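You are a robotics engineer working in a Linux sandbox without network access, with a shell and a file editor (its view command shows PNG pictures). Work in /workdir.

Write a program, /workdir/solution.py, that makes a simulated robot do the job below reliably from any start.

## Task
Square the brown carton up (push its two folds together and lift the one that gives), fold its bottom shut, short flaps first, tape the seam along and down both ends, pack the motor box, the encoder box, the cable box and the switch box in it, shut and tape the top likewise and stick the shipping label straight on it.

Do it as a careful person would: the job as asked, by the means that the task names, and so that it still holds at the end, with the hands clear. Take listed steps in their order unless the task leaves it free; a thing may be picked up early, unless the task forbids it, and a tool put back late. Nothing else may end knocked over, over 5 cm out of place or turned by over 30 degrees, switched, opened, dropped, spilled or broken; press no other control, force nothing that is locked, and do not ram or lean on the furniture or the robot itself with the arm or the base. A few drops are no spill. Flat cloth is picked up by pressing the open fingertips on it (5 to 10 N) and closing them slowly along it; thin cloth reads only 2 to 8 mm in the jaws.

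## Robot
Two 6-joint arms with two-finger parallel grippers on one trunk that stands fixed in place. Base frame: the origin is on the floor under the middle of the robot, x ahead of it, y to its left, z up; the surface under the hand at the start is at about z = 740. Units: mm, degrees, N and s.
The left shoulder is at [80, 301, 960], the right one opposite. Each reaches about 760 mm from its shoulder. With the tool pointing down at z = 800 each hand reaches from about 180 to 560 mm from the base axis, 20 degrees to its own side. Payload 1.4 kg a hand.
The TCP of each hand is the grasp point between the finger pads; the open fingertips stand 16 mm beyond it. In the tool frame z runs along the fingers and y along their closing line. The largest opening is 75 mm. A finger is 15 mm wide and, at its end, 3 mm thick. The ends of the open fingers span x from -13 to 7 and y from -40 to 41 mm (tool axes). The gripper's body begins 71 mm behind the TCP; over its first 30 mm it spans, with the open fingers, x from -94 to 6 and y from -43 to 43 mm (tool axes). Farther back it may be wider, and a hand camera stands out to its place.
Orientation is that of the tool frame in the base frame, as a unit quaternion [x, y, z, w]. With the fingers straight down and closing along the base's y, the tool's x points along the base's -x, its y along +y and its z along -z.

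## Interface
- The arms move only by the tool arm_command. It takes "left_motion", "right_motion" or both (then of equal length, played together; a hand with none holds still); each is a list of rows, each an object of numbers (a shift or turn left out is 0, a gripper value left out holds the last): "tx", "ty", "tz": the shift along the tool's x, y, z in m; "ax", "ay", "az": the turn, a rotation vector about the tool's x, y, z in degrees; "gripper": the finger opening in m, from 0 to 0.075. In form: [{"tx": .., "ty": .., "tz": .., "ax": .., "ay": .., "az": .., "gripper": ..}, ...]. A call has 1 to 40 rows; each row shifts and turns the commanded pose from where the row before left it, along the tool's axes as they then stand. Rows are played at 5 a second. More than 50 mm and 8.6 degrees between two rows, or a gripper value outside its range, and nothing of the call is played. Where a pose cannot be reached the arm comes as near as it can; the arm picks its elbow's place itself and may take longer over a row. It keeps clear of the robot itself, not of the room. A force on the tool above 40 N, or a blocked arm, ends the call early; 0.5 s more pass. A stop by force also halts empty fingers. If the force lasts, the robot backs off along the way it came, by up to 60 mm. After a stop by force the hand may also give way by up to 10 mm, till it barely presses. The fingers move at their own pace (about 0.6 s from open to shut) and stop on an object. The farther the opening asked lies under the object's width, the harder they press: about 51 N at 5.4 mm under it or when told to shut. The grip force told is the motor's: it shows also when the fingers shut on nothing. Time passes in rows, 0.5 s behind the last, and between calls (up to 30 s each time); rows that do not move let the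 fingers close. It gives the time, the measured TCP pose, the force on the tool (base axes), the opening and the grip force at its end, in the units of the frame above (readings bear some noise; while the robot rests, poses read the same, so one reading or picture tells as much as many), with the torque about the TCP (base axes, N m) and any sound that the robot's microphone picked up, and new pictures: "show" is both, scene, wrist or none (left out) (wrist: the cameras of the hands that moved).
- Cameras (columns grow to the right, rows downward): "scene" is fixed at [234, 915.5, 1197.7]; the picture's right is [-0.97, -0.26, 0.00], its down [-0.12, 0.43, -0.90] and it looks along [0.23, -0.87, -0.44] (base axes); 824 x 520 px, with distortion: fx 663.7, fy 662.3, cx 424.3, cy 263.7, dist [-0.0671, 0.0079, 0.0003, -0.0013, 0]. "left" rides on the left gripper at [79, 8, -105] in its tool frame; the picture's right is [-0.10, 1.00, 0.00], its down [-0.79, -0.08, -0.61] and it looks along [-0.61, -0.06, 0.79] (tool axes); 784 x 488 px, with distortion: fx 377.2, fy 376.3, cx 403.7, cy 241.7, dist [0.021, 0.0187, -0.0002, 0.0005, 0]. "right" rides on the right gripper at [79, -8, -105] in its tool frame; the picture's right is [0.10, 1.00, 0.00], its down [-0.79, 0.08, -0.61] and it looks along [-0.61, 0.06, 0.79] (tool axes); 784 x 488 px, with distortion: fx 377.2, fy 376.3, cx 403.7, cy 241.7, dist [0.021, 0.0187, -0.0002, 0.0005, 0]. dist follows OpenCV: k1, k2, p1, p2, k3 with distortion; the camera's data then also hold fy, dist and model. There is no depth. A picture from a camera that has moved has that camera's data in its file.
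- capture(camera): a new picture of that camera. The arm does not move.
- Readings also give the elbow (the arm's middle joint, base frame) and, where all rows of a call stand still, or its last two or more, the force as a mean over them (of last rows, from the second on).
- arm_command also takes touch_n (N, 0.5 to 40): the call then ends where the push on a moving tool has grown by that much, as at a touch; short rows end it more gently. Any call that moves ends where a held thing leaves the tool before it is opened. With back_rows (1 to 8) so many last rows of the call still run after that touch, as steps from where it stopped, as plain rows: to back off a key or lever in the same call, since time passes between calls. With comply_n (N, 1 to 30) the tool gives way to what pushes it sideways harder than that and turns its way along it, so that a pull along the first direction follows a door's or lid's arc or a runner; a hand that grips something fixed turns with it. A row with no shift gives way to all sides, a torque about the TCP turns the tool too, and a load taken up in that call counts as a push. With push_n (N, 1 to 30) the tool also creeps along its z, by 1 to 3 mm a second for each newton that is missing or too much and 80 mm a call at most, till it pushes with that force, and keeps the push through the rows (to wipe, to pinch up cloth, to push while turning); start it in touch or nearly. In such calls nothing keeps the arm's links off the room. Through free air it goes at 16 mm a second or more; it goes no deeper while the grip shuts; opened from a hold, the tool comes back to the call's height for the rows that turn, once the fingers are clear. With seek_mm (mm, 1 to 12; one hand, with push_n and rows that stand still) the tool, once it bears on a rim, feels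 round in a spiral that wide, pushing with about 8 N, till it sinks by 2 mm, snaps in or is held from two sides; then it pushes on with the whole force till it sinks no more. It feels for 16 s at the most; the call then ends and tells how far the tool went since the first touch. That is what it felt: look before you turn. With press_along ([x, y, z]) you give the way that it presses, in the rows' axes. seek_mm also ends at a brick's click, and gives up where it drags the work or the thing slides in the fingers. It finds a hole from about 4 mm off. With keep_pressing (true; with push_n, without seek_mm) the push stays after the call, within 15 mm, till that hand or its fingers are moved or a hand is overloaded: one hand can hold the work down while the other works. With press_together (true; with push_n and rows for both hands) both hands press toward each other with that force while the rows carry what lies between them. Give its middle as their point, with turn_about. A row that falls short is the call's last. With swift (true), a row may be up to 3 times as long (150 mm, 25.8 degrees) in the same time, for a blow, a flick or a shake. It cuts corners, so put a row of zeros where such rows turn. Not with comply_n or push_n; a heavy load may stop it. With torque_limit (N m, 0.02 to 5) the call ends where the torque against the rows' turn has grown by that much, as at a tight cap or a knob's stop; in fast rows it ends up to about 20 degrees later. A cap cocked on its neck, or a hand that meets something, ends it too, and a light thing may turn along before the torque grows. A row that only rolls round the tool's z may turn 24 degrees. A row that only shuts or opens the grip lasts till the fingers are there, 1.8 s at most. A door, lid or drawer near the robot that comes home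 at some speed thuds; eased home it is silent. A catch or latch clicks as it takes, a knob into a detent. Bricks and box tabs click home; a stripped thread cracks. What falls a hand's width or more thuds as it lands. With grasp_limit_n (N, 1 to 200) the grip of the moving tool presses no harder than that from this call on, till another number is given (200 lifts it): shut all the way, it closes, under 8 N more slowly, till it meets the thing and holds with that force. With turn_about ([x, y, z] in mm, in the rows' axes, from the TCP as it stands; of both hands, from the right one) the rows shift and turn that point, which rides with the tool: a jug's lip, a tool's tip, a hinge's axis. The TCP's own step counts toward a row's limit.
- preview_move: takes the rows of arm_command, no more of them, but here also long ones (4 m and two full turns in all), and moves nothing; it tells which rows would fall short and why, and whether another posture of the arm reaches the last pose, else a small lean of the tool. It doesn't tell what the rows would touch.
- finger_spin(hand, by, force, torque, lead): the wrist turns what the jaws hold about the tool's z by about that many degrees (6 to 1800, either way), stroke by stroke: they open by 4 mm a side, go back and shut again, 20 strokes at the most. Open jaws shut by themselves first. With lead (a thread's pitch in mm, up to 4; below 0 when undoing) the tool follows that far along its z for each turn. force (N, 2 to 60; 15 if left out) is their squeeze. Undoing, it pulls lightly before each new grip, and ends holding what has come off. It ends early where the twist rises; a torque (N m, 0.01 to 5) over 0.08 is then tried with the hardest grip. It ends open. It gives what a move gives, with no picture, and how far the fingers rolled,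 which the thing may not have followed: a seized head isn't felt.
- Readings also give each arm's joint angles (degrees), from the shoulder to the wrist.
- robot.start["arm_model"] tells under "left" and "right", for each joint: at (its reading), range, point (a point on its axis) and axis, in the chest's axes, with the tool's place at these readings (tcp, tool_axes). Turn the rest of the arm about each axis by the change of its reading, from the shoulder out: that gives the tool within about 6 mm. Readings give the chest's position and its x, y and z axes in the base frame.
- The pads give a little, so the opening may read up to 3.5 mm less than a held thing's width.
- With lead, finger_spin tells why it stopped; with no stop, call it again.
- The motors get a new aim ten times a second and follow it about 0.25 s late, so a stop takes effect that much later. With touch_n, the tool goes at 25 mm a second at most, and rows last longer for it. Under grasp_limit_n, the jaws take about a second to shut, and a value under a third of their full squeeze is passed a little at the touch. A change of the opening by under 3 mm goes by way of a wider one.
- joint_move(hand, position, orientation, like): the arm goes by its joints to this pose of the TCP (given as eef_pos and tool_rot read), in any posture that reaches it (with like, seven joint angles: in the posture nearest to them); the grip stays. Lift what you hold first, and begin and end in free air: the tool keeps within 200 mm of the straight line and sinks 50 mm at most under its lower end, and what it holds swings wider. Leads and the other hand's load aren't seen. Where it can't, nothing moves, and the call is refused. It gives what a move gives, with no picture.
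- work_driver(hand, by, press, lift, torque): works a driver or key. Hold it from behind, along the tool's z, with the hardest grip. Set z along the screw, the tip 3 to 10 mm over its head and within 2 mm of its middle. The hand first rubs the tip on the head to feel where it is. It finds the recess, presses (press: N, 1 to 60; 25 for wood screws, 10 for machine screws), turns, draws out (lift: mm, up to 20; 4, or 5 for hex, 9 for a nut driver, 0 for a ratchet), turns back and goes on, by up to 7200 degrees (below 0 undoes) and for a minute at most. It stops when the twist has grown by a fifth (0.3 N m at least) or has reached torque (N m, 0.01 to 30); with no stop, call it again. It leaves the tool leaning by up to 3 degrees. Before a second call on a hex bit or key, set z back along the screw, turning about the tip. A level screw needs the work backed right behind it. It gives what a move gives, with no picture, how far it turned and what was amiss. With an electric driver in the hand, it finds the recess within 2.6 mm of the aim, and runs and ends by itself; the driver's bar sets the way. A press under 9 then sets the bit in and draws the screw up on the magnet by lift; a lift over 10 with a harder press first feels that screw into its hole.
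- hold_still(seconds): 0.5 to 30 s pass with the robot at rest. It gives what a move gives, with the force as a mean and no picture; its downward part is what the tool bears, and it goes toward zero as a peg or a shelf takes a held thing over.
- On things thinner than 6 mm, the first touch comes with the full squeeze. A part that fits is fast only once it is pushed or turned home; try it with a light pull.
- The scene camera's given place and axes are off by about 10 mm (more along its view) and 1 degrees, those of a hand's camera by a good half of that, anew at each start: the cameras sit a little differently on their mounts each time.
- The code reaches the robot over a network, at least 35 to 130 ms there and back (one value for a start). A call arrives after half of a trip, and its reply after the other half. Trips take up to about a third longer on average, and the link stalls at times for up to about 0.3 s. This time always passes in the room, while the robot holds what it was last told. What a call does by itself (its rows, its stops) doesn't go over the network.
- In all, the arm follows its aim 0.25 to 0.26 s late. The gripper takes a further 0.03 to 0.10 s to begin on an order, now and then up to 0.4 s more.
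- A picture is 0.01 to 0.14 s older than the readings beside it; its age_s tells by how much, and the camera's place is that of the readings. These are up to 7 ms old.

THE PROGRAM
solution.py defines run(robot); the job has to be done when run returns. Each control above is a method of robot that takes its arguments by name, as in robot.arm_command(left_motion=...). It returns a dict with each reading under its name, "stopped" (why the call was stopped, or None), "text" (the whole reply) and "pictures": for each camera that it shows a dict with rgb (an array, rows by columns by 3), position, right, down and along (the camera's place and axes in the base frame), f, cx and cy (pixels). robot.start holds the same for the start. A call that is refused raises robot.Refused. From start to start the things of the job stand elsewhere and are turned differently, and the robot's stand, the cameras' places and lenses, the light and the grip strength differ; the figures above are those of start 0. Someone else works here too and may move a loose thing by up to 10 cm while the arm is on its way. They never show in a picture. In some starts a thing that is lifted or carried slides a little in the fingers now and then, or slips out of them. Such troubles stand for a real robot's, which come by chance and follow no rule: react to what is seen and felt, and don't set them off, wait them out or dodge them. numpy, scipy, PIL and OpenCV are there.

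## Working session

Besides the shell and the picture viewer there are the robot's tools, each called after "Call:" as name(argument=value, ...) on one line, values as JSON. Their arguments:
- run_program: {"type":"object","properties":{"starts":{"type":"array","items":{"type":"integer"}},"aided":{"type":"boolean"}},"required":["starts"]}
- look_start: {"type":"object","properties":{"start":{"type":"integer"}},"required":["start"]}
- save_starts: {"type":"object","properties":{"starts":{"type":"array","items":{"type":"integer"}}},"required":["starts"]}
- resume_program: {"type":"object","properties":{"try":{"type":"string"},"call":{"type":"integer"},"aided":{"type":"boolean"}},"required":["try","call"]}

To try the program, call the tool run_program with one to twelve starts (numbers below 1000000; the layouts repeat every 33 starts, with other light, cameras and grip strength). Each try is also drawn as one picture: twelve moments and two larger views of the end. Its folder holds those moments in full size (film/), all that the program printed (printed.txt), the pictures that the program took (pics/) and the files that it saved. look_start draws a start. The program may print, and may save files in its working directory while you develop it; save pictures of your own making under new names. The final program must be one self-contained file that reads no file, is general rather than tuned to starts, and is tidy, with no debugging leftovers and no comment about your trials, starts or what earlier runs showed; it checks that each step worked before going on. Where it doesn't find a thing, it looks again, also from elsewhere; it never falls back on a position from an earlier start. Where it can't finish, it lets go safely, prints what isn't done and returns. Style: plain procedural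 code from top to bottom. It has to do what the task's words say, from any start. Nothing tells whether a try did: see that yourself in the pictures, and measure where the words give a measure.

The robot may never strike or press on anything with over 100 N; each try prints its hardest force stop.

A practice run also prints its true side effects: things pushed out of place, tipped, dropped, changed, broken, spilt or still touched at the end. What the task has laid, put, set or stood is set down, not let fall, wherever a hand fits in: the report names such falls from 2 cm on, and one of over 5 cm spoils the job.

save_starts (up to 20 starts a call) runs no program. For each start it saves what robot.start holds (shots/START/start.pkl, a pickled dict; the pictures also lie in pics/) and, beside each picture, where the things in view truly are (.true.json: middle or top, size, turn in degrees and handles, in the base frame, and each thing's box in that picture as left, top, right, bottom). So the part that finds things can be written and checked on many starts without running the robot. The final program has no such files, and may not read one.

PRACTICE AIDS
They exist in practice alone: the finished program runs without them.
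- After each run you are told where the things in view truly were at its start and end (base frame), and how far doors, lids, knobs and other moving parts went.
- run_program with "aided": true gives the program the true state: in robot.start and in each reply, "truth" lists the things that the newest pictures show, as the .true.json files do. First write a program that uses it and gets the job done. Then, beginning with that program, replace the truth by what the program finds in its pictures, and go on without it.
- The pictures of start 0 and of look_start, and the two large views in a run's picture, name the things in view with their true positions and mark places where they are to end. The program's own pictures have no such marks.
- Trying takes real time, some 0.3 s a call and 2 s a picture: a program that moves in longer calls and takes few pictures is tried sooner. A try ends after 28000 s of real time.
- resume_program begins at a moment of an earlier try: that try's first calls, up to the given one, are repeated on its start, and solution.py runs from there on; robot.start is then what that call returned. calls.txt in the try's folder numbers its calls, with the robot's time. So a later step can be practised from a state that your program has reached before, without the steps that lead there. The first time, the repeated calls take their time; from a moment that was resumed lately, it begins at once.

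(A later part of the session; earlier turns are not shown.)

```bash
cd /workdir && cat src/boxes.py src/label.py src/dev.py; cat exp/r2.py; cat tools/build.sh; cat tools/ed.py
```

```text
# ---------------------------------------------------------------- boxes
# A grasp is the tilt of the fingers and how far the box's middle lies beyond the TCP.
# The boxes go into two stacks at the right end, which leaves the left short flap room to be bent far in.

PACKING_GRASPS = [(28, -10), (20, 14)]
OTHER_GRASPS = [(tilt, 0) for tilt in (0, 15, 28, -14, -7, -26)] + [(tilt, 16) for tilt in (28, 38, 46)]
STACK_ALONG, STACK_ACROSS = 46, {"motor box": -34, "encoder box": 35, "cable box": -34, "switch box": 35}
FLOOR, HIGHEST_STACK = TABLE + 6, 88
HANDY, ASIDE = vec(400, 330, TABLE), vec(530, 430, TABLE)


def box_pose(name, middle, azimuth, grasp, lift=0.0):
    tilt, beyond = grasp
    return middle - beyond * heading(azimuth) + (max(23, state["size"][name][2] - 14) + lift) * Z, leaning(azimuth, tilt)


def box_balls(name, middle, yaw):
    length, width, height = state["size"][name]
    return np.array([middle + a * (length / 2 - 14) * heading(yaw) + b * (width / 2 - 14) * heading(yaw + 90) + height / 2 * Z
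                     for a in (-1, 0, 1) for b in (-1, 1)])


def box_gap(name, middle, yaw):
    """How far a box at this place would be from the other things."""
    return room_gaps(box_balls(name, middle, yaw)[None], 17, (name, "table")).min()


def in_the_way(name, middle, yaw, spare=0):
    return gaps_to(state["needed"], box_balls(name, middle, yaw)[None], 17).min() < spare


def tried_before(name, middle, how):
    return any(tried == (name, how) and np.linalg.norm(place - middle) < 10 for tried, place in state["tried"])


def can_grasp(name, middle, azimuth, grasp):
    poses = [box_pose(name, middle, azimuth, grasp, lift) for lift in (0, 50)]
    return not tried_before(name, middle, grasp) and fits("left", poses, state["size"][name][1] + 16, (name,))


def best_grasp(name, middle, yaw, grasps):
    """The first of the grasps that fits, with the way along the box in which the fingers lean; or None."""
    for grasp in grasps:
        ways = [azimuth for azimuth in (yaw, yaw + 180) if can_grasp(name, middle, azimuth, grasp)]
        if ways:
            return max(ways, key=lambda azimuth: margin("left", *box_pose(name, middle, azimuth, grasp))), grasp
    return None


def come_over(name, width, pose_at):
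    """Look at a box and bring the hand over it; returns its place and how far it is turned, or None if it has been moved."""
    middle, yaw = state["room"][name][:2]
    for looked_twice in (False, True):
        find_box(name, middle)
        now, turned = state["room"][name][0], wrap(state["room"][name][1] - yaw, 180)
        if np.linalg.norm(now - middle) > 12 or abs(turned) > 10:
            return None
        swing(left=pose_at(now, turned), grips={"left": width})
        covered = coverage([snapshot("left")], box_shape(state["size"][name]), (*now[:2], yaw + turned), BOX_COLOUR[name])
        dev_note('hover', covered)
        if looked_twice or covered > 0.7:
            return now, turned


def pick_box(name, azimuth, grasp):
    """Take a box up; False if it has been moved, so that the grasp has to be chosen anew."""
    width = state["size"][name][1]
    state["tried"].append(((name, grasp), state["room"][name][0]))
    seen = come_over(name, min(75, width + 24), lambda middle, turned: box_pose(name, middle, azimuth + turned, grasp, 50))
    if seen is None:
        return False
    middle, azimuth = seen[0], azimuth + seen[1]
    move(speed=90, left=box_pose(name, middle, azimuth, grasp))
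    require(abs(measured("left")[0][2] - aim("left")[0][2]) < 13, f"the fingers came down on the {name}")
    grip(left=width - 8)
    dev('grasped')
    require(abs(opening("left") - width + 0.8) < 4, f"the fingers missed the {name}")
    p, R = aim("left")
    state["carried"]["left"] = [(*R.T @ (ball - p), 18) for ball in box_balls(name, middle, azimuth)]
    state["box"] = name, middle, azimuth, grasp
    del state["room"][name]
    move(speed=120, left=box_pose(name, middle, azimuth, grasp, 50))
    return True


def holds_box():
    return state["box"] is not None and opening("left") > state["size"][state["box"][0]][1] - 5


def let_go_of_box(name):
    require(holds_box(), f"the {name} slipped out of the fingers")
    state["carried"]["left"], state["box"] = [], None
    grip(left=state["size"][name][1] + 11)


def set_box_down(name, middle, azimuth, grasp):
    swing(left=box_pose(name, middle, azimuth, grasp, 50))
    move(speed=90, left=box_pose(name, middle, azimuth, grasp, -2))
    let_go_of_box(name)
    note_box(name, middle, azimuth)
    move(speed=120, left=box_pose(name, middle, azimuth, grasp, 50))


def drag_poses(name, middle, goal, roll, lift=0.0):
    """The fingertips on a box on its way to a goal; they bear on its rear half, as far as they reach, lest it tip."""
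    rear = np.clip(698 - np.linalg.norm((middle - SHOULDER["left"])[:2]), -10, 11)
    return [fingertips_on("left", place - rear * unit(goal - middle) + (state["size"][name][2] + lift) * Z, roll)
            for place in np.linspace(middle, goal, 9)]


def drag_box(name, goal, roll):
    state["tried"].append(((name, roll), state["room"][name][0]))
    seen = come_over(name, 0, lambda middle, _: drag_poses(name, middle, goal, roll, 35)[0])
    if seen is None:
        return
    way = drag_poses(name, seen[0], goal, roll)
    move(speed=60, left=[shifted(way[0], -6 * Z), pressing("left", way[0], -7 * Z)])
    move(speed=80, left=[pressing("left", pose, 3.5 * unit(goal - seen[0]) - 7 * Z) for pose in way])
    dev('dragged')
    move(speed=120, left=[way[-1], shifted(way[-1], 35 * Z)])
    note_box(name, goal, state["room"][name][1])
    find_box(name, goal)


def parking_place(name, grasp, near):
    """A free place out of the way where a box can be set down with this grasp and later be taken up for packing."""
    spots = [vec(x, y, TABLE) for x in range(225, 620, 25) for y in range(200, 560, 25)]
    spots = [spot for spot in spots if is_table(spot) and np.linalg.norm(spot - state["room"][name][0]) > 40]
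    for spot in sorted(spots, key=lambda spot: np.linalg.norm(spot - near)):
        for way in (0, -30, 30, -60, 60, -90, 90):
            if (box_gap(name, spot, way) > 26 and not in_the_way(name, spot, way, 6) and can_grasp(name, spot, way, grasp)
                    and best_grasp(name, spot, way, PACKING_GRASPS)):
                return spot, way
    return None


def dragging_goal(name):
    """Where a box can be dragged to in a straight line, nearer to the left hand, and with which roll of the hand; or None."""
    middle, yaw = state["room"][name][:2]
    goals = [middle + length * heading(way) for way in range(0, 360, 15) for length in range(40, 241, 25)]
    goals = [goal for goal in goals if np.linalg.norm(goal - HANDY) < np.linalg.norm(middle - HANDY) - 25]
    least = min(box_gap(name, middle, yaw) - 1, 10)
    for goal in sorted(goals, key=lambda goal: np.linalg.norm(goal - HANDY) + 0.5 * np.linalg.norm(goal - middle)):
        if box_gap(name, goal, yaw) > 20 and is_table(goal) and all(box_gap(name, place, yaw) > least for place in np.linspace(middle, goal, 9)):
            for roll in (0, 60, -60, 90, -90, 108, -108):
                if (not tried_before(name, middle, roll) and margin("left", *drag_poses(name, middle, goal, roll, 35)[0]) > 8
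                        and fits("left", drag_poses(name, middle, goal, roll), 0, (name,), 5)):
                    return goal, roll
    return None


def shift_box(name, near):
    """Carry a box to a parking place, or else drag it on; False if neither is possible."""
    for grasp in OTHER_GRASPS:
        taking = best_grasp(name, *state["room"][name][:2], [grasp])
        parking = taking and parking_place(name, grasp, near)
        if parking:
            if pick_box(name, *taking):
                set_box_down(name, *parking, grasp)
            return True
    dragging = dragging_goal(name)
    if dragging:
        drag_box(name, *dragging)
    return bool(dragging)


def move_a_box(names):
    """Bring one of these boxes to a handy place, or else put another one aside that may be in their way."""
    def distance(name):
        return np.linalg.norm(state["room"][name][0] - HANDY)

    others = [name for name in BOX_SIZE if name in state["room"] and name not in names]
    for name in sorted(names, key=distance) + sorted(others, key=lambda name: np.linalg.norm(state["room"][name][0] - state["room"][names[0]][0])):
        if shift_box(name, HANDY if name in names else ASIDE):
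            return
    raise Failed(f"the {names[0]} is out of reach")


def feel_down(pose_at, height):
    """Lower the held box in steps till it stops following; returns the height above the carton's floor at which it rests."""
    lags = []
    for height in range(height, -25, -7):
        move(speed=60, left=pose_at(height))
        lags.append(measured("left")[0][2] - aim("left")[0][2])
        if lags[-1] > min(lags) + 9 or lags[-1] > 16:
            break
    move(left=pose_at(height + lags[-1] - 2))
    return height + lags[-1]


def lower_into_carton(name, grasp):
    """Lower the held box onto its stack, or else the lower one; the hand passes the flaps' edges in the middle of the opening."""
    (middle, yaw), (u, v) = state["carton"], axes_of(state["carton"][1])

    def in_opening(height, tilt, aside=0.0):
        return middle + (4.5 + 1.68 * tilt) * u + aside * v + (height - TABLE) * Z, leaning(yaw, tilt)

    def lower_onto(across):
        def slot(height):
            return box_pose(name, middle + STACK_ALONG * u + across * v, yaw, grasp, FLOOR + height - TABLE - 2)

        height = sum(state["size"][other][2] for other in state["packed"] if STACK_ACROSS[other] == across)
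        way = [way_in[1], in_opening(865, grasp[0], 0.6 * across), slot(85 if state["jumbled"] else height + 30)]
        move(speed=110, left=way)
        if not state["jumbled"]:
            move(speed=60, left=slot(height))
        if state["jumbled"] or measured("left")[0][2] > aim("left")[0][2] + 15:
            state["jumbled"], height = True, feel_down(slot, 85)
        dev('in')
        return height, way

    way_in = [shifted(in_opening(985, grasp[0] + 6), -16 * u), in_opening(910, grasp[0])]
    swing(left=way_in[0])
    own, way_down = lower_onto(STACK_ACROSS[name])
    if own + state["size"][name][2] > HIGHEST_STACK:
        other, way_down = lower_onto(-STACK_ACROSS[name])
        if other > own - 8:
            _, way_down = lower_onto(STACK_ACROSS[name])
    let_go_of_box(name)
    state["packed"].append(name)
    move(speed=140, left=way_down[::-1] + way_in[:1])


def lies_in_carton(name):
    """Look into the open carton for a box."""
    (middle, yaw), (u, v) = state["carton"], axes_of(state["carton"][1])
    for azimuth in (-60, 0):
        views = look_from(left=view_pose("left", middle + 30 * Z, 380, azimuth, 78))
        spots = [vec(*spot, TABLE) - middle for spot in spots_of(views, BOX_COLOUR[name], 35, 900)]
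        if any(abs(spot @ u) < LONG / 2 - 10 and abs(spot @ v) < WIDE / 2 - 10 for spot in spots):
            return True
    return False


def find_lost_boxes():
    """Look for boxes that have slipped out of the fingers; one that fell into the carton stays there."""
    for name in BOX_SIZE:
        if name not in state["room"] and name not in state["packed"]:
            if state["stage"] == "open at the top" and lies_in_carton(name):
                state["packed"].append(name)
                state["jumbled"] = True
            else:
                find_box(name, state["lost_at"])


# ---------------------------------------------------------------- label

LABEL_LENGTH, LABEL_BITE = 114.0, 15.0
LABEL_ON_CARTON = [block((-57, 57), (-38, 38), (UPRIGHT_TOP - 2 - TABLE,))]
PINCH = vec(-3, 0, 15)


def pinch_off_line(point, azimuth):
    """How far the right fingertips stand to the left of a level line, and by how much they are turned from it."""
    return vec((tip("right", PINCH) - point) @ heading(azimuth + 90), wrap(bearing(measured("right")[1][:, 2]) - azimuth))


def take_label():
    """Pinch the end that stands out from the feeder and peel the label off; notes how it sits in the fingers."""
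    rest("left")
    find_label(state["label"][0])
    middle, yaw = state["label"]
    bite = middle + (LABEL_BITE - LABEL_LENGTH / 2) * heading(yaw + 90) + 73 * Z

    def poses(skew, tilt):
        return [at(bite - back * heading(yaw + 90 + skew) + lift * Z, leaning(yaw + 90 + skew, tilt, 90), PINCH)
                for back, lift in ((50, 60), (35, 2), (0, 0), (15, 12), (30, 42), (50, 100))]

    grasps = [(skew, tilt) for gap in (8, 0) for skew in (0, -12, 12, -24, 24) for tilt in (66, 60, 54)
              if fits("right", poses(skew, tilt), 34, ("feeder",), gap)]
    require(grasps, "the label is out of reach")
    above, before, pinching, *peeling = poses(*grasps[0])
    swing(right=above, grips={"right": 34})
    move(speed=80, right=before)
    move(speed=40, right=pinching)
    grip(2, right=0)
    state["label_in_hand"] = pinch_off_line(middle, yaw + 90)
    dev_note('label in hand', grasps[0], *state["label_in_hand"])
    move(speed=45, right=peeling)
    view = snapshot("right")
    require(coverage([view], LABEL_ON_FEEDER, (*middle[:2], yaw), "white") < 0.5, "the label stayed on the feeder")
    state["carried"]["right"] = [(-3, 0, z, 30) for z in (45, 85)]


def dab(spot, yaw, lift=0.0, push=0.0):
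    return pressing("left", at(spot + lift * Z, leaning(yaw, 30, -90), PINCH), -push * Z)


def lay_label():
    """Lay the label's free end on the near flap, hold it there and let go of the other end."""
    (middle, yaw), (u, v) = state["carton"], axes_of(state["carton"][1])
    place = middle - 42 * v
    free_end = place + (UPRIGHT_TOP - 2 - TABLE) * Z - (LABEL_LENGTH / 2 - 11) * u
    aside, skew = state["label_in_hand"]

    def held(slope, lift=0.0, back=0.0, tilt=66):
        reach = (LABEL_LENGTH - LABEL_BITE) * (np.cos(np.radians(slope)) * u + np.sin(np.radians(slope)) * Z)
        return at(free_end + reach + lift * Z + back * u - aside * v, leaning(yaw + 180 + skew, tilt, 90), PINCH)

    swing(right=held(38, 45), left=dab(free_end - 30 * u, yaw, 80), grips={"left": 0})
    move(speed=50, right=held(38, 15))
    dev_note('label hover', *pinch_off_line(place, yaw + 180))
    aside, skew = 2 * state["label_in_hand"] - pinch_off_line(place, yaw + 180)
    move(speed=50, right=[held(38), held(28), held(18), held(9)])
    dev_note('label laid', *pinch_off_line(place, yaw + 180))
    move(speed=60, left=[dab(free_end + along * u, yaw, *how) for along in (12, 40) for how in ((14,), (0, 8), (0, 8), (14,))][:-1])
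    state["carried"]["right"], state["label"] = [], (place, yaw)
    grip(2, right=10)
    move(speed=60, right=[held(9, 0, 25), held(9, 25, 55, 60), held(9, 70, 95, 45)])
    dev('label_free')
    move(speed=110, left=dab(free_end + 40 * u, yaw, 30))


def press_label():
    """Press the label down all over, and see that it lies straight."""
    (middle, yaw), (u, v) = state["label"], axes_of(state["label"][1])
    spots = [middle + (UPRIGHT_TOP - 2 - TABLE) * Z + along * u + (k % 3 - 1) * 23 * v for k, along in enumerate(range(-49, 50, 7))]
    swing(left=dab(spots[0], yaw, 30), grips={"left": 0})
    move(speed=110, left=[dab(spot, yaw, *how) for spot in spots for how in ((16,), (0, 8), (0, 8), (0, 8), (16,))] + [dab(spots[-1], yaw, 70)])
    place = locate(find_carton(state["stage"]), LABEL_ON_CARTON, "white", around(middle, yaw, 60, 30), 0.35)
    dev_label(place)
    require(place is not None, "the label is not to be seen on the carton")
    state["label"] = on_table(place)
    require(abs(wrap(place[2] - state["carton"][1], 90)) < 10, "the label does not lie straight")


# ---------------------------------------------------------------- DEV ONLY
import json, pickle, time, sys, glob, traceback
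np.set_printoptions(precision=1, suppress=True, linewidth=200)
_log = open('log.txt', 'a', buffering=1)
_n = [0]
SHOW = ('trouble', 'near90', 'far80', 'tape_over', 'tape_wall', 'label_free'); QUIET = True; STOP_AFTER = 99; FIRST = [0]; STEP = [0]; SKIP = ()
def log(*a):
    print(*a, file=_log)
def _keep(): return {a: b for a, b in state.items() if a not in ('robot', 'reading')}
class Spy:
    def __init__(s, r):
        s.r = r; s.start = r.start; s.Refused = r.Refused; s.n = 0; s.last = 0; s.truth = r.start.get('truth'); s.t0 = time.time()
    def __getattr__(s, name):
        def f(**k):
            r = getattr(s.r, name)(**k); s.n += 1
            if 'truth' in r: s.truth = r['truth']
            if name != 'capture':
                s.last = s.n
                why = r.get('stopped') or 'out of reach' in r['text']
                with open('states.pkl', 'ab') as fh:
                    pickle.dump((s.n, r['time'], r['left_eef_pos'], r['right_eef_pos'], _keep(), [x for x in SIDES if why and x + '_motion' in k], STEP[0], False), fh)
                fr = sys._getframe(1)
                while fr.f_code.co_name in ('order', 'play', 'move', 'swing', 'grip', 'wait', 'rest'): fr = fr.f_back
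                t = f"#{s.n} t={r['time']} {fr.f_code.co_name}"
                for side in SIDES:
                    if side + '_motion' in k or name != 'arm_command':
                        state['reading'] = r; p = measured(side)[0]; e = p - state['aim'][side][0]
                        t += f" {side[0].upper()}{p} e{e} F{np.array(r[side+'_wrist_force'])} w{r[side+'_gripper_width']}"
                extra = [l for l in r['text'].split('\n') if not l.startswith(('left_', 'right_', 'time', 'chest', 'left joints', 'right joints'))]
                log(t, ' ; '.join(extra))
            return r
        return f
_tag = ['']
_picture = picture
def picture(c):
    pic = _picture(c); _n[0] += 1
    name = f's{_n[0]:03d}_{_tag[0]}_{c}'
    cv2.imwrite(name + '.png', pic['rgb'][..., ::-1])
    d = {k: v for k, v in pic.items() if k != 'rgb'}
    pickle.dump({'cam': d, 'truth': state['robot'].truth, 'state': _keep(), 'reading': {k: v for k, v in state['reading'].items() if k not in ('pictures', 'text', 'truth')}}, open(name + '.pkl', 'wb'))
    log('snap', name, 'call', state['robot'].n)
    return pic
_snapshot = snapshot
def snapshot(side):
    fr = sys._getframe(1)
    while fr.f_code.co_name in ('<listcomp>', 'look_from', 'find', 'carton_views'): fr = fr.f_back
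    _tag[0] = fr.f_code.co_name.replace('_', '').replace('requirestillthere', 'still'); return _snapshot(side)
def snap(*cams, tag=''):
    _tag[0] = tag.replace('_', ''); return [picture(c) for c in cams]
def truth(name=None):
    T = {t['name']: t for t in state['robot'].truth or []}
    return T if name is None else T.get(name)
def carton_log(keys=('left wall', 'flap')):
    o = []
    for n, t in sorted(truth().items()):
        if n == 'brown carton': o.append(f"c{t.get('centre')} yaw{t['yaw']} tilt{t.get('tilt')}")
        elif 'now' in t and any(k in n for k in keys): o.append(f"{''.join(w[:2] for w in n.split()[2:] if w != 'flap')}={t['now']:.0f}")
    log('   TRUE', ' '.join(o))
def dev(tag, cams=('scene',)):
    if SHOW is None or tag in SHOW:
        snap(*cams, tag=tag); carton_log()
        if 'label' in tag: label_log()
def label_log():
    t = truth('shipping label'); log('   TRUE label', t and {k: v for k, v in t.items() if k not in ('box', 'name', 'size')})
def dev_label(place):
    log('   LABEL', place, 'carton', state['carton']); label_log()
def dev_note(*a): log('   NOTE', *[np.round(x, 2) if isinstance(x, (float, np.ndarray)) else x for x in a])
def dev_fit(what, place, spread, fitting, n):
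    log('   FIT', what, np.round(place, 1), 'sd', np.round(spread[:3], 2), f'share {fitting:.2f} views {n}')
def dev_roll(point, m, yaw, top):
    u, v = axes_of(yaw); r = tip('right', ROLLER) - m
    log('      ROLL', np.array(point), f's {-r@u:.0f} z {r[2]+TABLE-top:.0f} v {r@v:.0f}')
def dev_edge(ys, score):
    k = np.argmax(score); far = abs(np.arange(len(score)) - k) > 7; state['edge_score'] = (ys[k + 1], score[k], ys[1 + np.argmax(score * far)], (score * far).max()); log('   EDGE', state['edge_score'])
def dev_gun():
    g = truth('red tape gun'); log('   GUN', state['gun'][0][:2], round(state['gun'][1], 1), 'true', g and (g['handles'][0], g['yaw'], g['tilt']))
def dev_carton(views):
    m, yaw = state['carton']; t = truth('brown carton'); st = state['stage']; e = ''
    if t:
        ty = wrap(t['yaw'] - yaw, 180) + yaw; u, v = axes_of(ty); c = vec(*t['centre'][:2], TABLE)
        w = truth('brown carton left wall') or truth('brown carton right wall') or {'now': 90}; a = np.radians(w['now'])
        c = c + 85 * np.cos(a) * u + (87 * np.sin(a) * v if 'bottom' in st else -87 * np.sin(a) * v if 'top' in st else 0)
        e = f'err u {(m-c)@u:.1f} v {(m-c)@v:.1f} yaw {yaw-ty:.1f}'
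    log('   CARTON', st, m[:2], round(yaw, 1), e); carton_log()
_note_box = note_box
def note_box(name, middle, yaw):
    _note_box(name, middle, yaw); t = truth(name)
    log('   BOX', name, middle[:2], round(yaw), 'true', t and (t['centre'], t['yaw'], t['tilt']))
_play = play
def play(paths, grips=None, grip_at=0.0, **options):
    for side, path in paths.items():
        m = [margin(side, *pose) for pose in path]
        if min(m) < 0.5:
            k = int(np.argmin(m)); log('   LOW MARGIN', side, round(min(m), 1), path[k][0], joints_for(side, *path[k]))
    return _play(paths, grips, grip_at, **options)
_fp = free_path
def free_path(ends, widths, moving):
    t = time.process_time(); j = _fp(ends, widths, moving); g = gaps_along(j, widths, moving); t = time.process_time() - t
    N = ['arms'] + [s[0] + ':' + str(n) for s in moving for n in {**FIXTURES, **state['room']}]; w = lambda r: f'{r.min():.0f} {N[r.argmin()]}'
    if t > 1.5 or g.min() < 8: log(f'   PLAN {sys._getframe(2).f_code.co_name} {t:.1f}s gap {w(g.min(0))} ends {w(g[0])}, {w(g[-1])}')
    return j
_begin = begin
def begin(robot):
    r = robot.start
    if r['time'] < 0.5: return _begin(Spy(robot))
    state.update(robot=Spy(robot), reading=r)
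    for f in sorted(glob.glob('/workdir/runs/*/states.pkl'), reverse=True):
        C = []
        with open(f, 'rb') as fh:
            while True:
                try: n, t, lp, rp, keep, lost, step, boundary = pickle.load(fh)
                except Exception: break
                e = np.abs(np.r_[lp, rp] - np.r_[r['left_eef_pos'], r['right_eef_pos']]).max()
                if abs(t - r["time"]) < 25 and e < 4.0: C.append((abs(t - r['time']) + 5 * e - boundary, t, keep, lost, n, step))
        if C:
            _, t, keep, lost, n, step = min(C, key=lambda c: c[0])
            state.update(dict(heard='', tried=[], jumbled=False, jammed=False, gun_touched=True, taped=None, planned_for=keep.get('carton')), **keep); state['robot'].n = state['robot'].last = n; FIRST[0] = step; state['seen'] = False
            for side in lost: resync(side)
            log('resumed', f, n, 'step', step); return
    raise RuntimeError('NO STATE FOUND')
_k = [-1]
_let_go = let_go
def let_go():
    log('   TROUBLE', repr(sys.exc_info()[1]), [f'{f.name}:{f.lineno}' for f in traceback.extract_tb(sys.exc_info()[2])][1:7]); dev('trouble'); _let_go()
_persist = persist
def persist(step, *a):
    _k[0] += 1; k = STEP[0] = _k[0]
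    if k < FIRST[0] or k > STOP_AFTER or k in SKIP: return True
    r = state['reading']; s = state['robot']
    log(f'STEP {k} {JOB[k][0]} | call {s.last} t={r["time"]} rt={time.time()-s.t0:.0f} cpu={time.process_time():.0f}')
    with open('states.pkl', 'ab') as fh: pickle.dump((s.last, r['time'], r['left_eef_pos'], r['right_eef_pos'], _keep(), [], k, True), fh)
    return _persist(step, *a)
exec(open('/workdir/exp/r1.py').read().split('def trial')[0])
def run(robot):
    begin(robot)
    (middle, yaw), top = state["carton"], INVERTED_TOP
    u, v = axes_of(yaw); out = []
    def roll(*p, speed=50, **k):
        state["heard"] = ""
        move(speed=speed, right=rp(middle, yaw, top, *p, **k))
        spot = tip("right", ROLLER)
        out.append(f"[s{(middle - spot) @ u:.0f} z{spot[2]-top:.0f} v{(spot-middle)@v:.0f} {state['heard']}]")
        return (middle - spot) @ u, spot[2] - top
    def wall(first, push, z0=-62, dz=32, lean=0, speed=50, **k):
        out.clear()
        _, h = roll(-165, z0, lean, speed=160, **k)
        w, _ = roll(-136, 2 * z0 - h, lean, first, speed=70, **k)
        roll(w, z0 + dz, lean, push, -0.5, speed=speed, **k)
        roll(-150, z0 + dz, lean, speed=200, **k)
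        if 'rip' in ''.join(out): roll(-225, z0 + 60, lean, speed=200, **k)
        print(first, k, 'RIP' if 'rip' in ''.join(out) else 'no', *out[1:], flush=True)
    for dv in (20, 3, 6, 10, 30, 35, 40, 45, 0):
        try: wall(7, 7, dv=dv)
        except Failed as e: print(dv, e)
    wall(5, 5, dv=20); wall(4, 4, dv=20); wall(3, 3, dv=20); wall(7, 7, dv=20, dyaw=6); wall(7, 7, dv=20, dtilt=7)
#!/bin/bash
# build.sh [extra files]  -> dev build ; build.sh final -> production build
cd /workdir; S="src/motion.py src/vision.py src/find.py src/carton.py src/tape.py src/boxes.py src/label.py src/job.py"
if [ "$1" = final ]; then cat $S | grep -vE '^\s*dev(_[a-z]+)?\(' > solution.py; else cat $S src/dev.py "$@" > solution.py; fi; python3 -m py_compile solution.py
import os; os.chdir('/workdir')
def sub(f,a,b,n=1):
    f=f'src/{f}.py'; s=open(f).read(); assert s.count(a)>=1,(f,a); assert n==0 or s.count(a)==n,(f,a,s.count(a)); open(f,'w').write(s.replace(a,b))
def cut(f,a,b,new=''):
    f=f'src/{f}.py'; s=open(f).read(); i=s.index(a); j=s.index(b,i) if b else len(s); open(f,'w').write(s[:i]+new+s[j:])
```

```bash
cd /workdir && sed -n 20,104p src/vision.py; cat /tmp/t1.py; ls runs | tail -30 | tr '\n' ' '; for r in runs/107_* runs/104_*; do grep -h "ROLL" $r/log.txt | awk '/\[95\. +12\. +38/ {a=$0} /12\. +42\./ {print a " || " $0}' | sed 's/ \+/ /g' | head -2; done
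```

```text
                           (8, -1, -72), (8, 25, -66)], float)


def mount_of(side, errors):
    place, axes = state["mount"][side]
    return place + errors[CAMERA_PLACE], from_rotvec(errors[CAMERA_TURN]) @ axes


def camera_pose(view, errors=None):
    """Where the camera of a view truly was, given its arm's errors."""
    side, q = view["side"], view["joints"][view["side"]]
    errors = state["errors"][side] if errors is None else errors
    key = errors.tobytes()
    if view.get("errors") != key:
        (p, R), (place, axes) = pose_for(side, q + unread(q, errors)), mount_of(side, errors)
        view.update(errors=key, camera=(p + errors[SEAT] - state["errors"][side][SEAT] + R @ place, R @ axes))
    return view["camera"]


def project(view, camera, points):
    f, fy, cx, cy, k1, k2 = view["lens"]
    q = (points - camera[0]) @ camera[1]
    xy = q[:, :2] / np.maximum(q[:, 2:], 15)
    square = np.minimum((xy * xy).sum(1, keepdims=True), 2.0)
    return xy * (1 + k1 * square + k2 * square ** 2) * (f, fy) + (cx, cy)


def rays(view, camera, pixels):
    f, fy, cx, cy, k1, k2 = view["lens"]
    xy = (pixels - vec(cx, cy)) / (f, fy)
    square = (xy * xy).sum(-1, keepdims=True)
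    d = np.concatenate([xy / (1 + k1 * square + k2 * square ** 2), np.ones_like(square)], -1) @ camera[1].T
    return d / np.linalg.norm(d, axis=-1, keepdims=True)


def at_height(view, pixels, height):
    """The points at a height that pixels of a view show."""
    camera = camera_pose(view)
    d = rays(view, camera, pixels)
    return camera[0] + d * (height - camera[0][2]) / np.minimum(d[..., 2:], -0.02)


def unhidden(view):
    """The part of a view, coarsely, that the robot's own arms and platform do not cover."""
    rows, columns = view["shape"]
    pixels = COARSE * (np.dstack(np.meshgrid(np.arange(columns // COARSE), np.arange(rows // COARSE))) + 0.5)
    camera = camera_pose(view)
    d, fingers = rays(view, camera, pixels), np.zeros(pixels.shape[:2], np.uint8)
    mount = mount_of(view["side"], state["errors"][view["side"]])
    for mirror in (vec(1, 1, 1), vec(1, -1, 1)):
        corners = project(view, mount, (FINGER_CORNERS + view["widths"][view["side"]] / 2 * Y) * mirror)
        cv2.fillConvexPoly(fingers, cv2.convexHull((corners / COARSE).astype(np.int32)), 1)
    free = cv2.dilate(fingers, np.ones((5, 5), np.uint8)) == 0
    for height in (TABLE, min(860, camera[0][2])):
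        free &= at_height(view, pixels, height)[..., 0] > 172
    for side in SIDES:
        q = view["joints"][side]
        balls, radii = body(side, (q + unread(q, state["errors"][side]))[None], vec(view["widths"][side]))
        first = 2 * len(FINGER_BALLS) if side == view["side"] else 0
        balls, radii = balls[0, first:] - camera[0], radii[first:] + (0 if side == view["side"] else 12)
        distances = np.linalg.norm(balls, axis=1)
        apart = distances > radii + 25
        free &= (d @ (balls[apart] / distances[apart, None]).T < np.sqrt(1 - (radii / distances)[apart] ** 2)).all(-1)
    return free


def snapshot(side):
    shot = picture(side)
    place, axes = state["mount"][side]
    R = camera_axes(shot) @ axes.T
    q = joints_for(side, shot["position"] - R @ place + state["errors"][side][SEAT], R)
    view = {"side": side, "shape": shot["rgb"].shape[:2], "masks": {}, "widths": {hand: opening(hand) for hand in SIDES},
            "joints": {side: q, OTHER[side]: read_joints(OTHER[side])},
            "lens": (shot["f"], shot.get("fy", shot["f"]), shot["cx"], shot["cy"], *shot.get("dist", (0, 0))[:2])}
    view["free"] = unhidden(view)
    rgb = cv2.GaussianBlur(shot["rgb"].astype(np.float32), (0, 0), 0.9) + 6
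    hues = np.dstack([np.log(rgb[..., 0] / rgb[..., 1]), np.log(rgb[..., 2] / rgb[..., 1]), rgb.mean(2)])
    rows, columns = np.nonzero(view["free"])
    middling = (abs(at_height(view, COARSE * np.column_stack([columns, rows]), TABLE) - vec(450, 50, 0))[:, :2] < (170, 430)).all(1)
    samples = hues[COARSE * rows[middling], COARSE * columns[middling]]
    samples = samples[(abs(samples[:, 0] - 0.05) < 0.17) & (abs(samples[:, 1] + 0.1) < 0.22) & (samples[:, 2] > 65)]
    if len(samples) > 400:
        state["greys"][side].append(np.median(samples, axis=0))
    grey = np.median(state["greys"][side] or [(0.05, -0.1, 105)], axis=0)
    r, b, light = hues[..., 0] - grey[0], hues[..., 1] - grey[1], hues[..., 2] / grey[2]
import pickle,sys,os
os.chdir('/workdir')
src=''.join(open(f'src/{n}.py').read() for n in 'motion vision find carton tape boxes label job'.split())
exec(src)
np.set_printoptions(precision=1,suppress=True,linewidth=200)
def states(run):
    o={}
    with open(f'runs/{run}/states.pkl','rb') as f:
        while True:
            try: r=pickle.load(f); o[r[0]]=r
            except EOFError: break
    return o
104_start38 104_start40 104_start41 104_start42 104_start44 104_start46 104_start47 104_start48 104_start51 104_start53 104_start54 104_start55 105_start4 106_start5 107_start33 107_start34 107_start37 107_start41 107_start47 107_start52 107_start56 107_start59 107_start61 107_start63 107_start64 107_start65 108_start33 109_start33 110_start33 111_start33  || ROLL [134.4 12. 42. 0. 9. ] s 140 z -41 v -23
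 || ROLL [132. 12. 42. 0. 9.] s 134 z -11 v -7
 || ROLL [137.1 12. 42. 0. 9. ] s 122 z 10 v -4
 || ROLL [131.4 12. 42. 0. 9. ] s 121 z 11 v -1
 || ROLL [132.4 12. 42. 0. 9. ] s 121 z 10 v -4
 || ROLL [130.9 12. 42. 0. 9. ] s 137 z -10 v -5
 || ROLL [135. 12. 42. 0. 9.] s 125 z 6 v -7
 || ROLL [130.7 12. 42. 0. 9. ] s 133 z -8 v -7
 || ROLL [130.6 12. 42. 0. 9. ] s 133 z -2 v -4
 || ROLL [137.6 12. 42. 0. 9. ] s 125 z 7 v -5
 || ROLL [136.1 12. 42. 0. 9. ] s 129 z 7 v -2
 || ROLL [138.3 12. 42. 0. 9. ] s 126 z 8 v -4
 || ROLL [130.6 12. 42. 0. 9. ] s 121 z 11 v -1
 || ROLL [128.6 12. 42. 0. 9. ] s 118 z 7 v -5
 || ROLL [130.3 12. 42. 0. 9. ] s 121 z 6 v -4
 || ROLL [136. 12. 42. 0. 9.] s 122 z 8 v -5
 || ROLL [127.6 12. 42. 0. 9. ] s 134 z -13 v -3
 || ROLL [133.2 12. 42. 0. 9. ] s 121 z 6 v -6
 || ROLL [124.7 12. 42. 0. 8. ] s 114 z 11 v -7
 || ROLL [129.5 12. 42. 0. 8. ] s 117 z 9 v -6
 || ROLL [121.5 12. 42. 0. 8. ] s 110 z 9 v -6
 || ROLL [124.7 12. 42. 0. 8. ] s 115 z 9 v -3
 || ROLL [124.6 12. 42. 0. 8. ] s 114 z 11 v -4
 || ROLL [124. 12. 42. 0. 8.] s 113 z 10 v -2
 || ROLL [119.5 12. 42. 0. 8. ] s 118 z 4 v -3
 || ROLL [124.4 12. 42. 0. 8. ] s 117 z 2 v -4
 || ROLL [121.8 12. 42. 0. 8. ] s 114 z 7 v -6
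 || ROLL [128.7 12. 42. 0. 8. ] s 120 z 5 v -6
 || ROLL [121.8 12. 42. 0. 8. ] s 112 z 12 v -4
 || ROLL [117.6 12. 42. 0. 8. ] s 107 z 9 v -5
 || ROLL [118. 12. 42. 0. 8.] s 112 z 8 v -5
 || ROLL [119.9 12. 42. 0. 8. ] s 115 z 6 v -7
 || ROLL [119.3 12. 42. 0. 8. ] s 113 z 8 v -1
 || ROLL [120.4 12. 42. 0. 8. ] s 112 z 9 v -2
 || ROLL [119.5 12. 42. 0. 8. ] s 115 z 8 v -8
 || ROLL [120.6 12. 42. 0. 8. ] s 115 z 8 v -8
 || ROLL [118.9 12. 42. 0. 8. ] s 109 z 12 v -5
 || ROLL [121.9 12. 42. 0. 8. ] s 116 z 10 v -8
```

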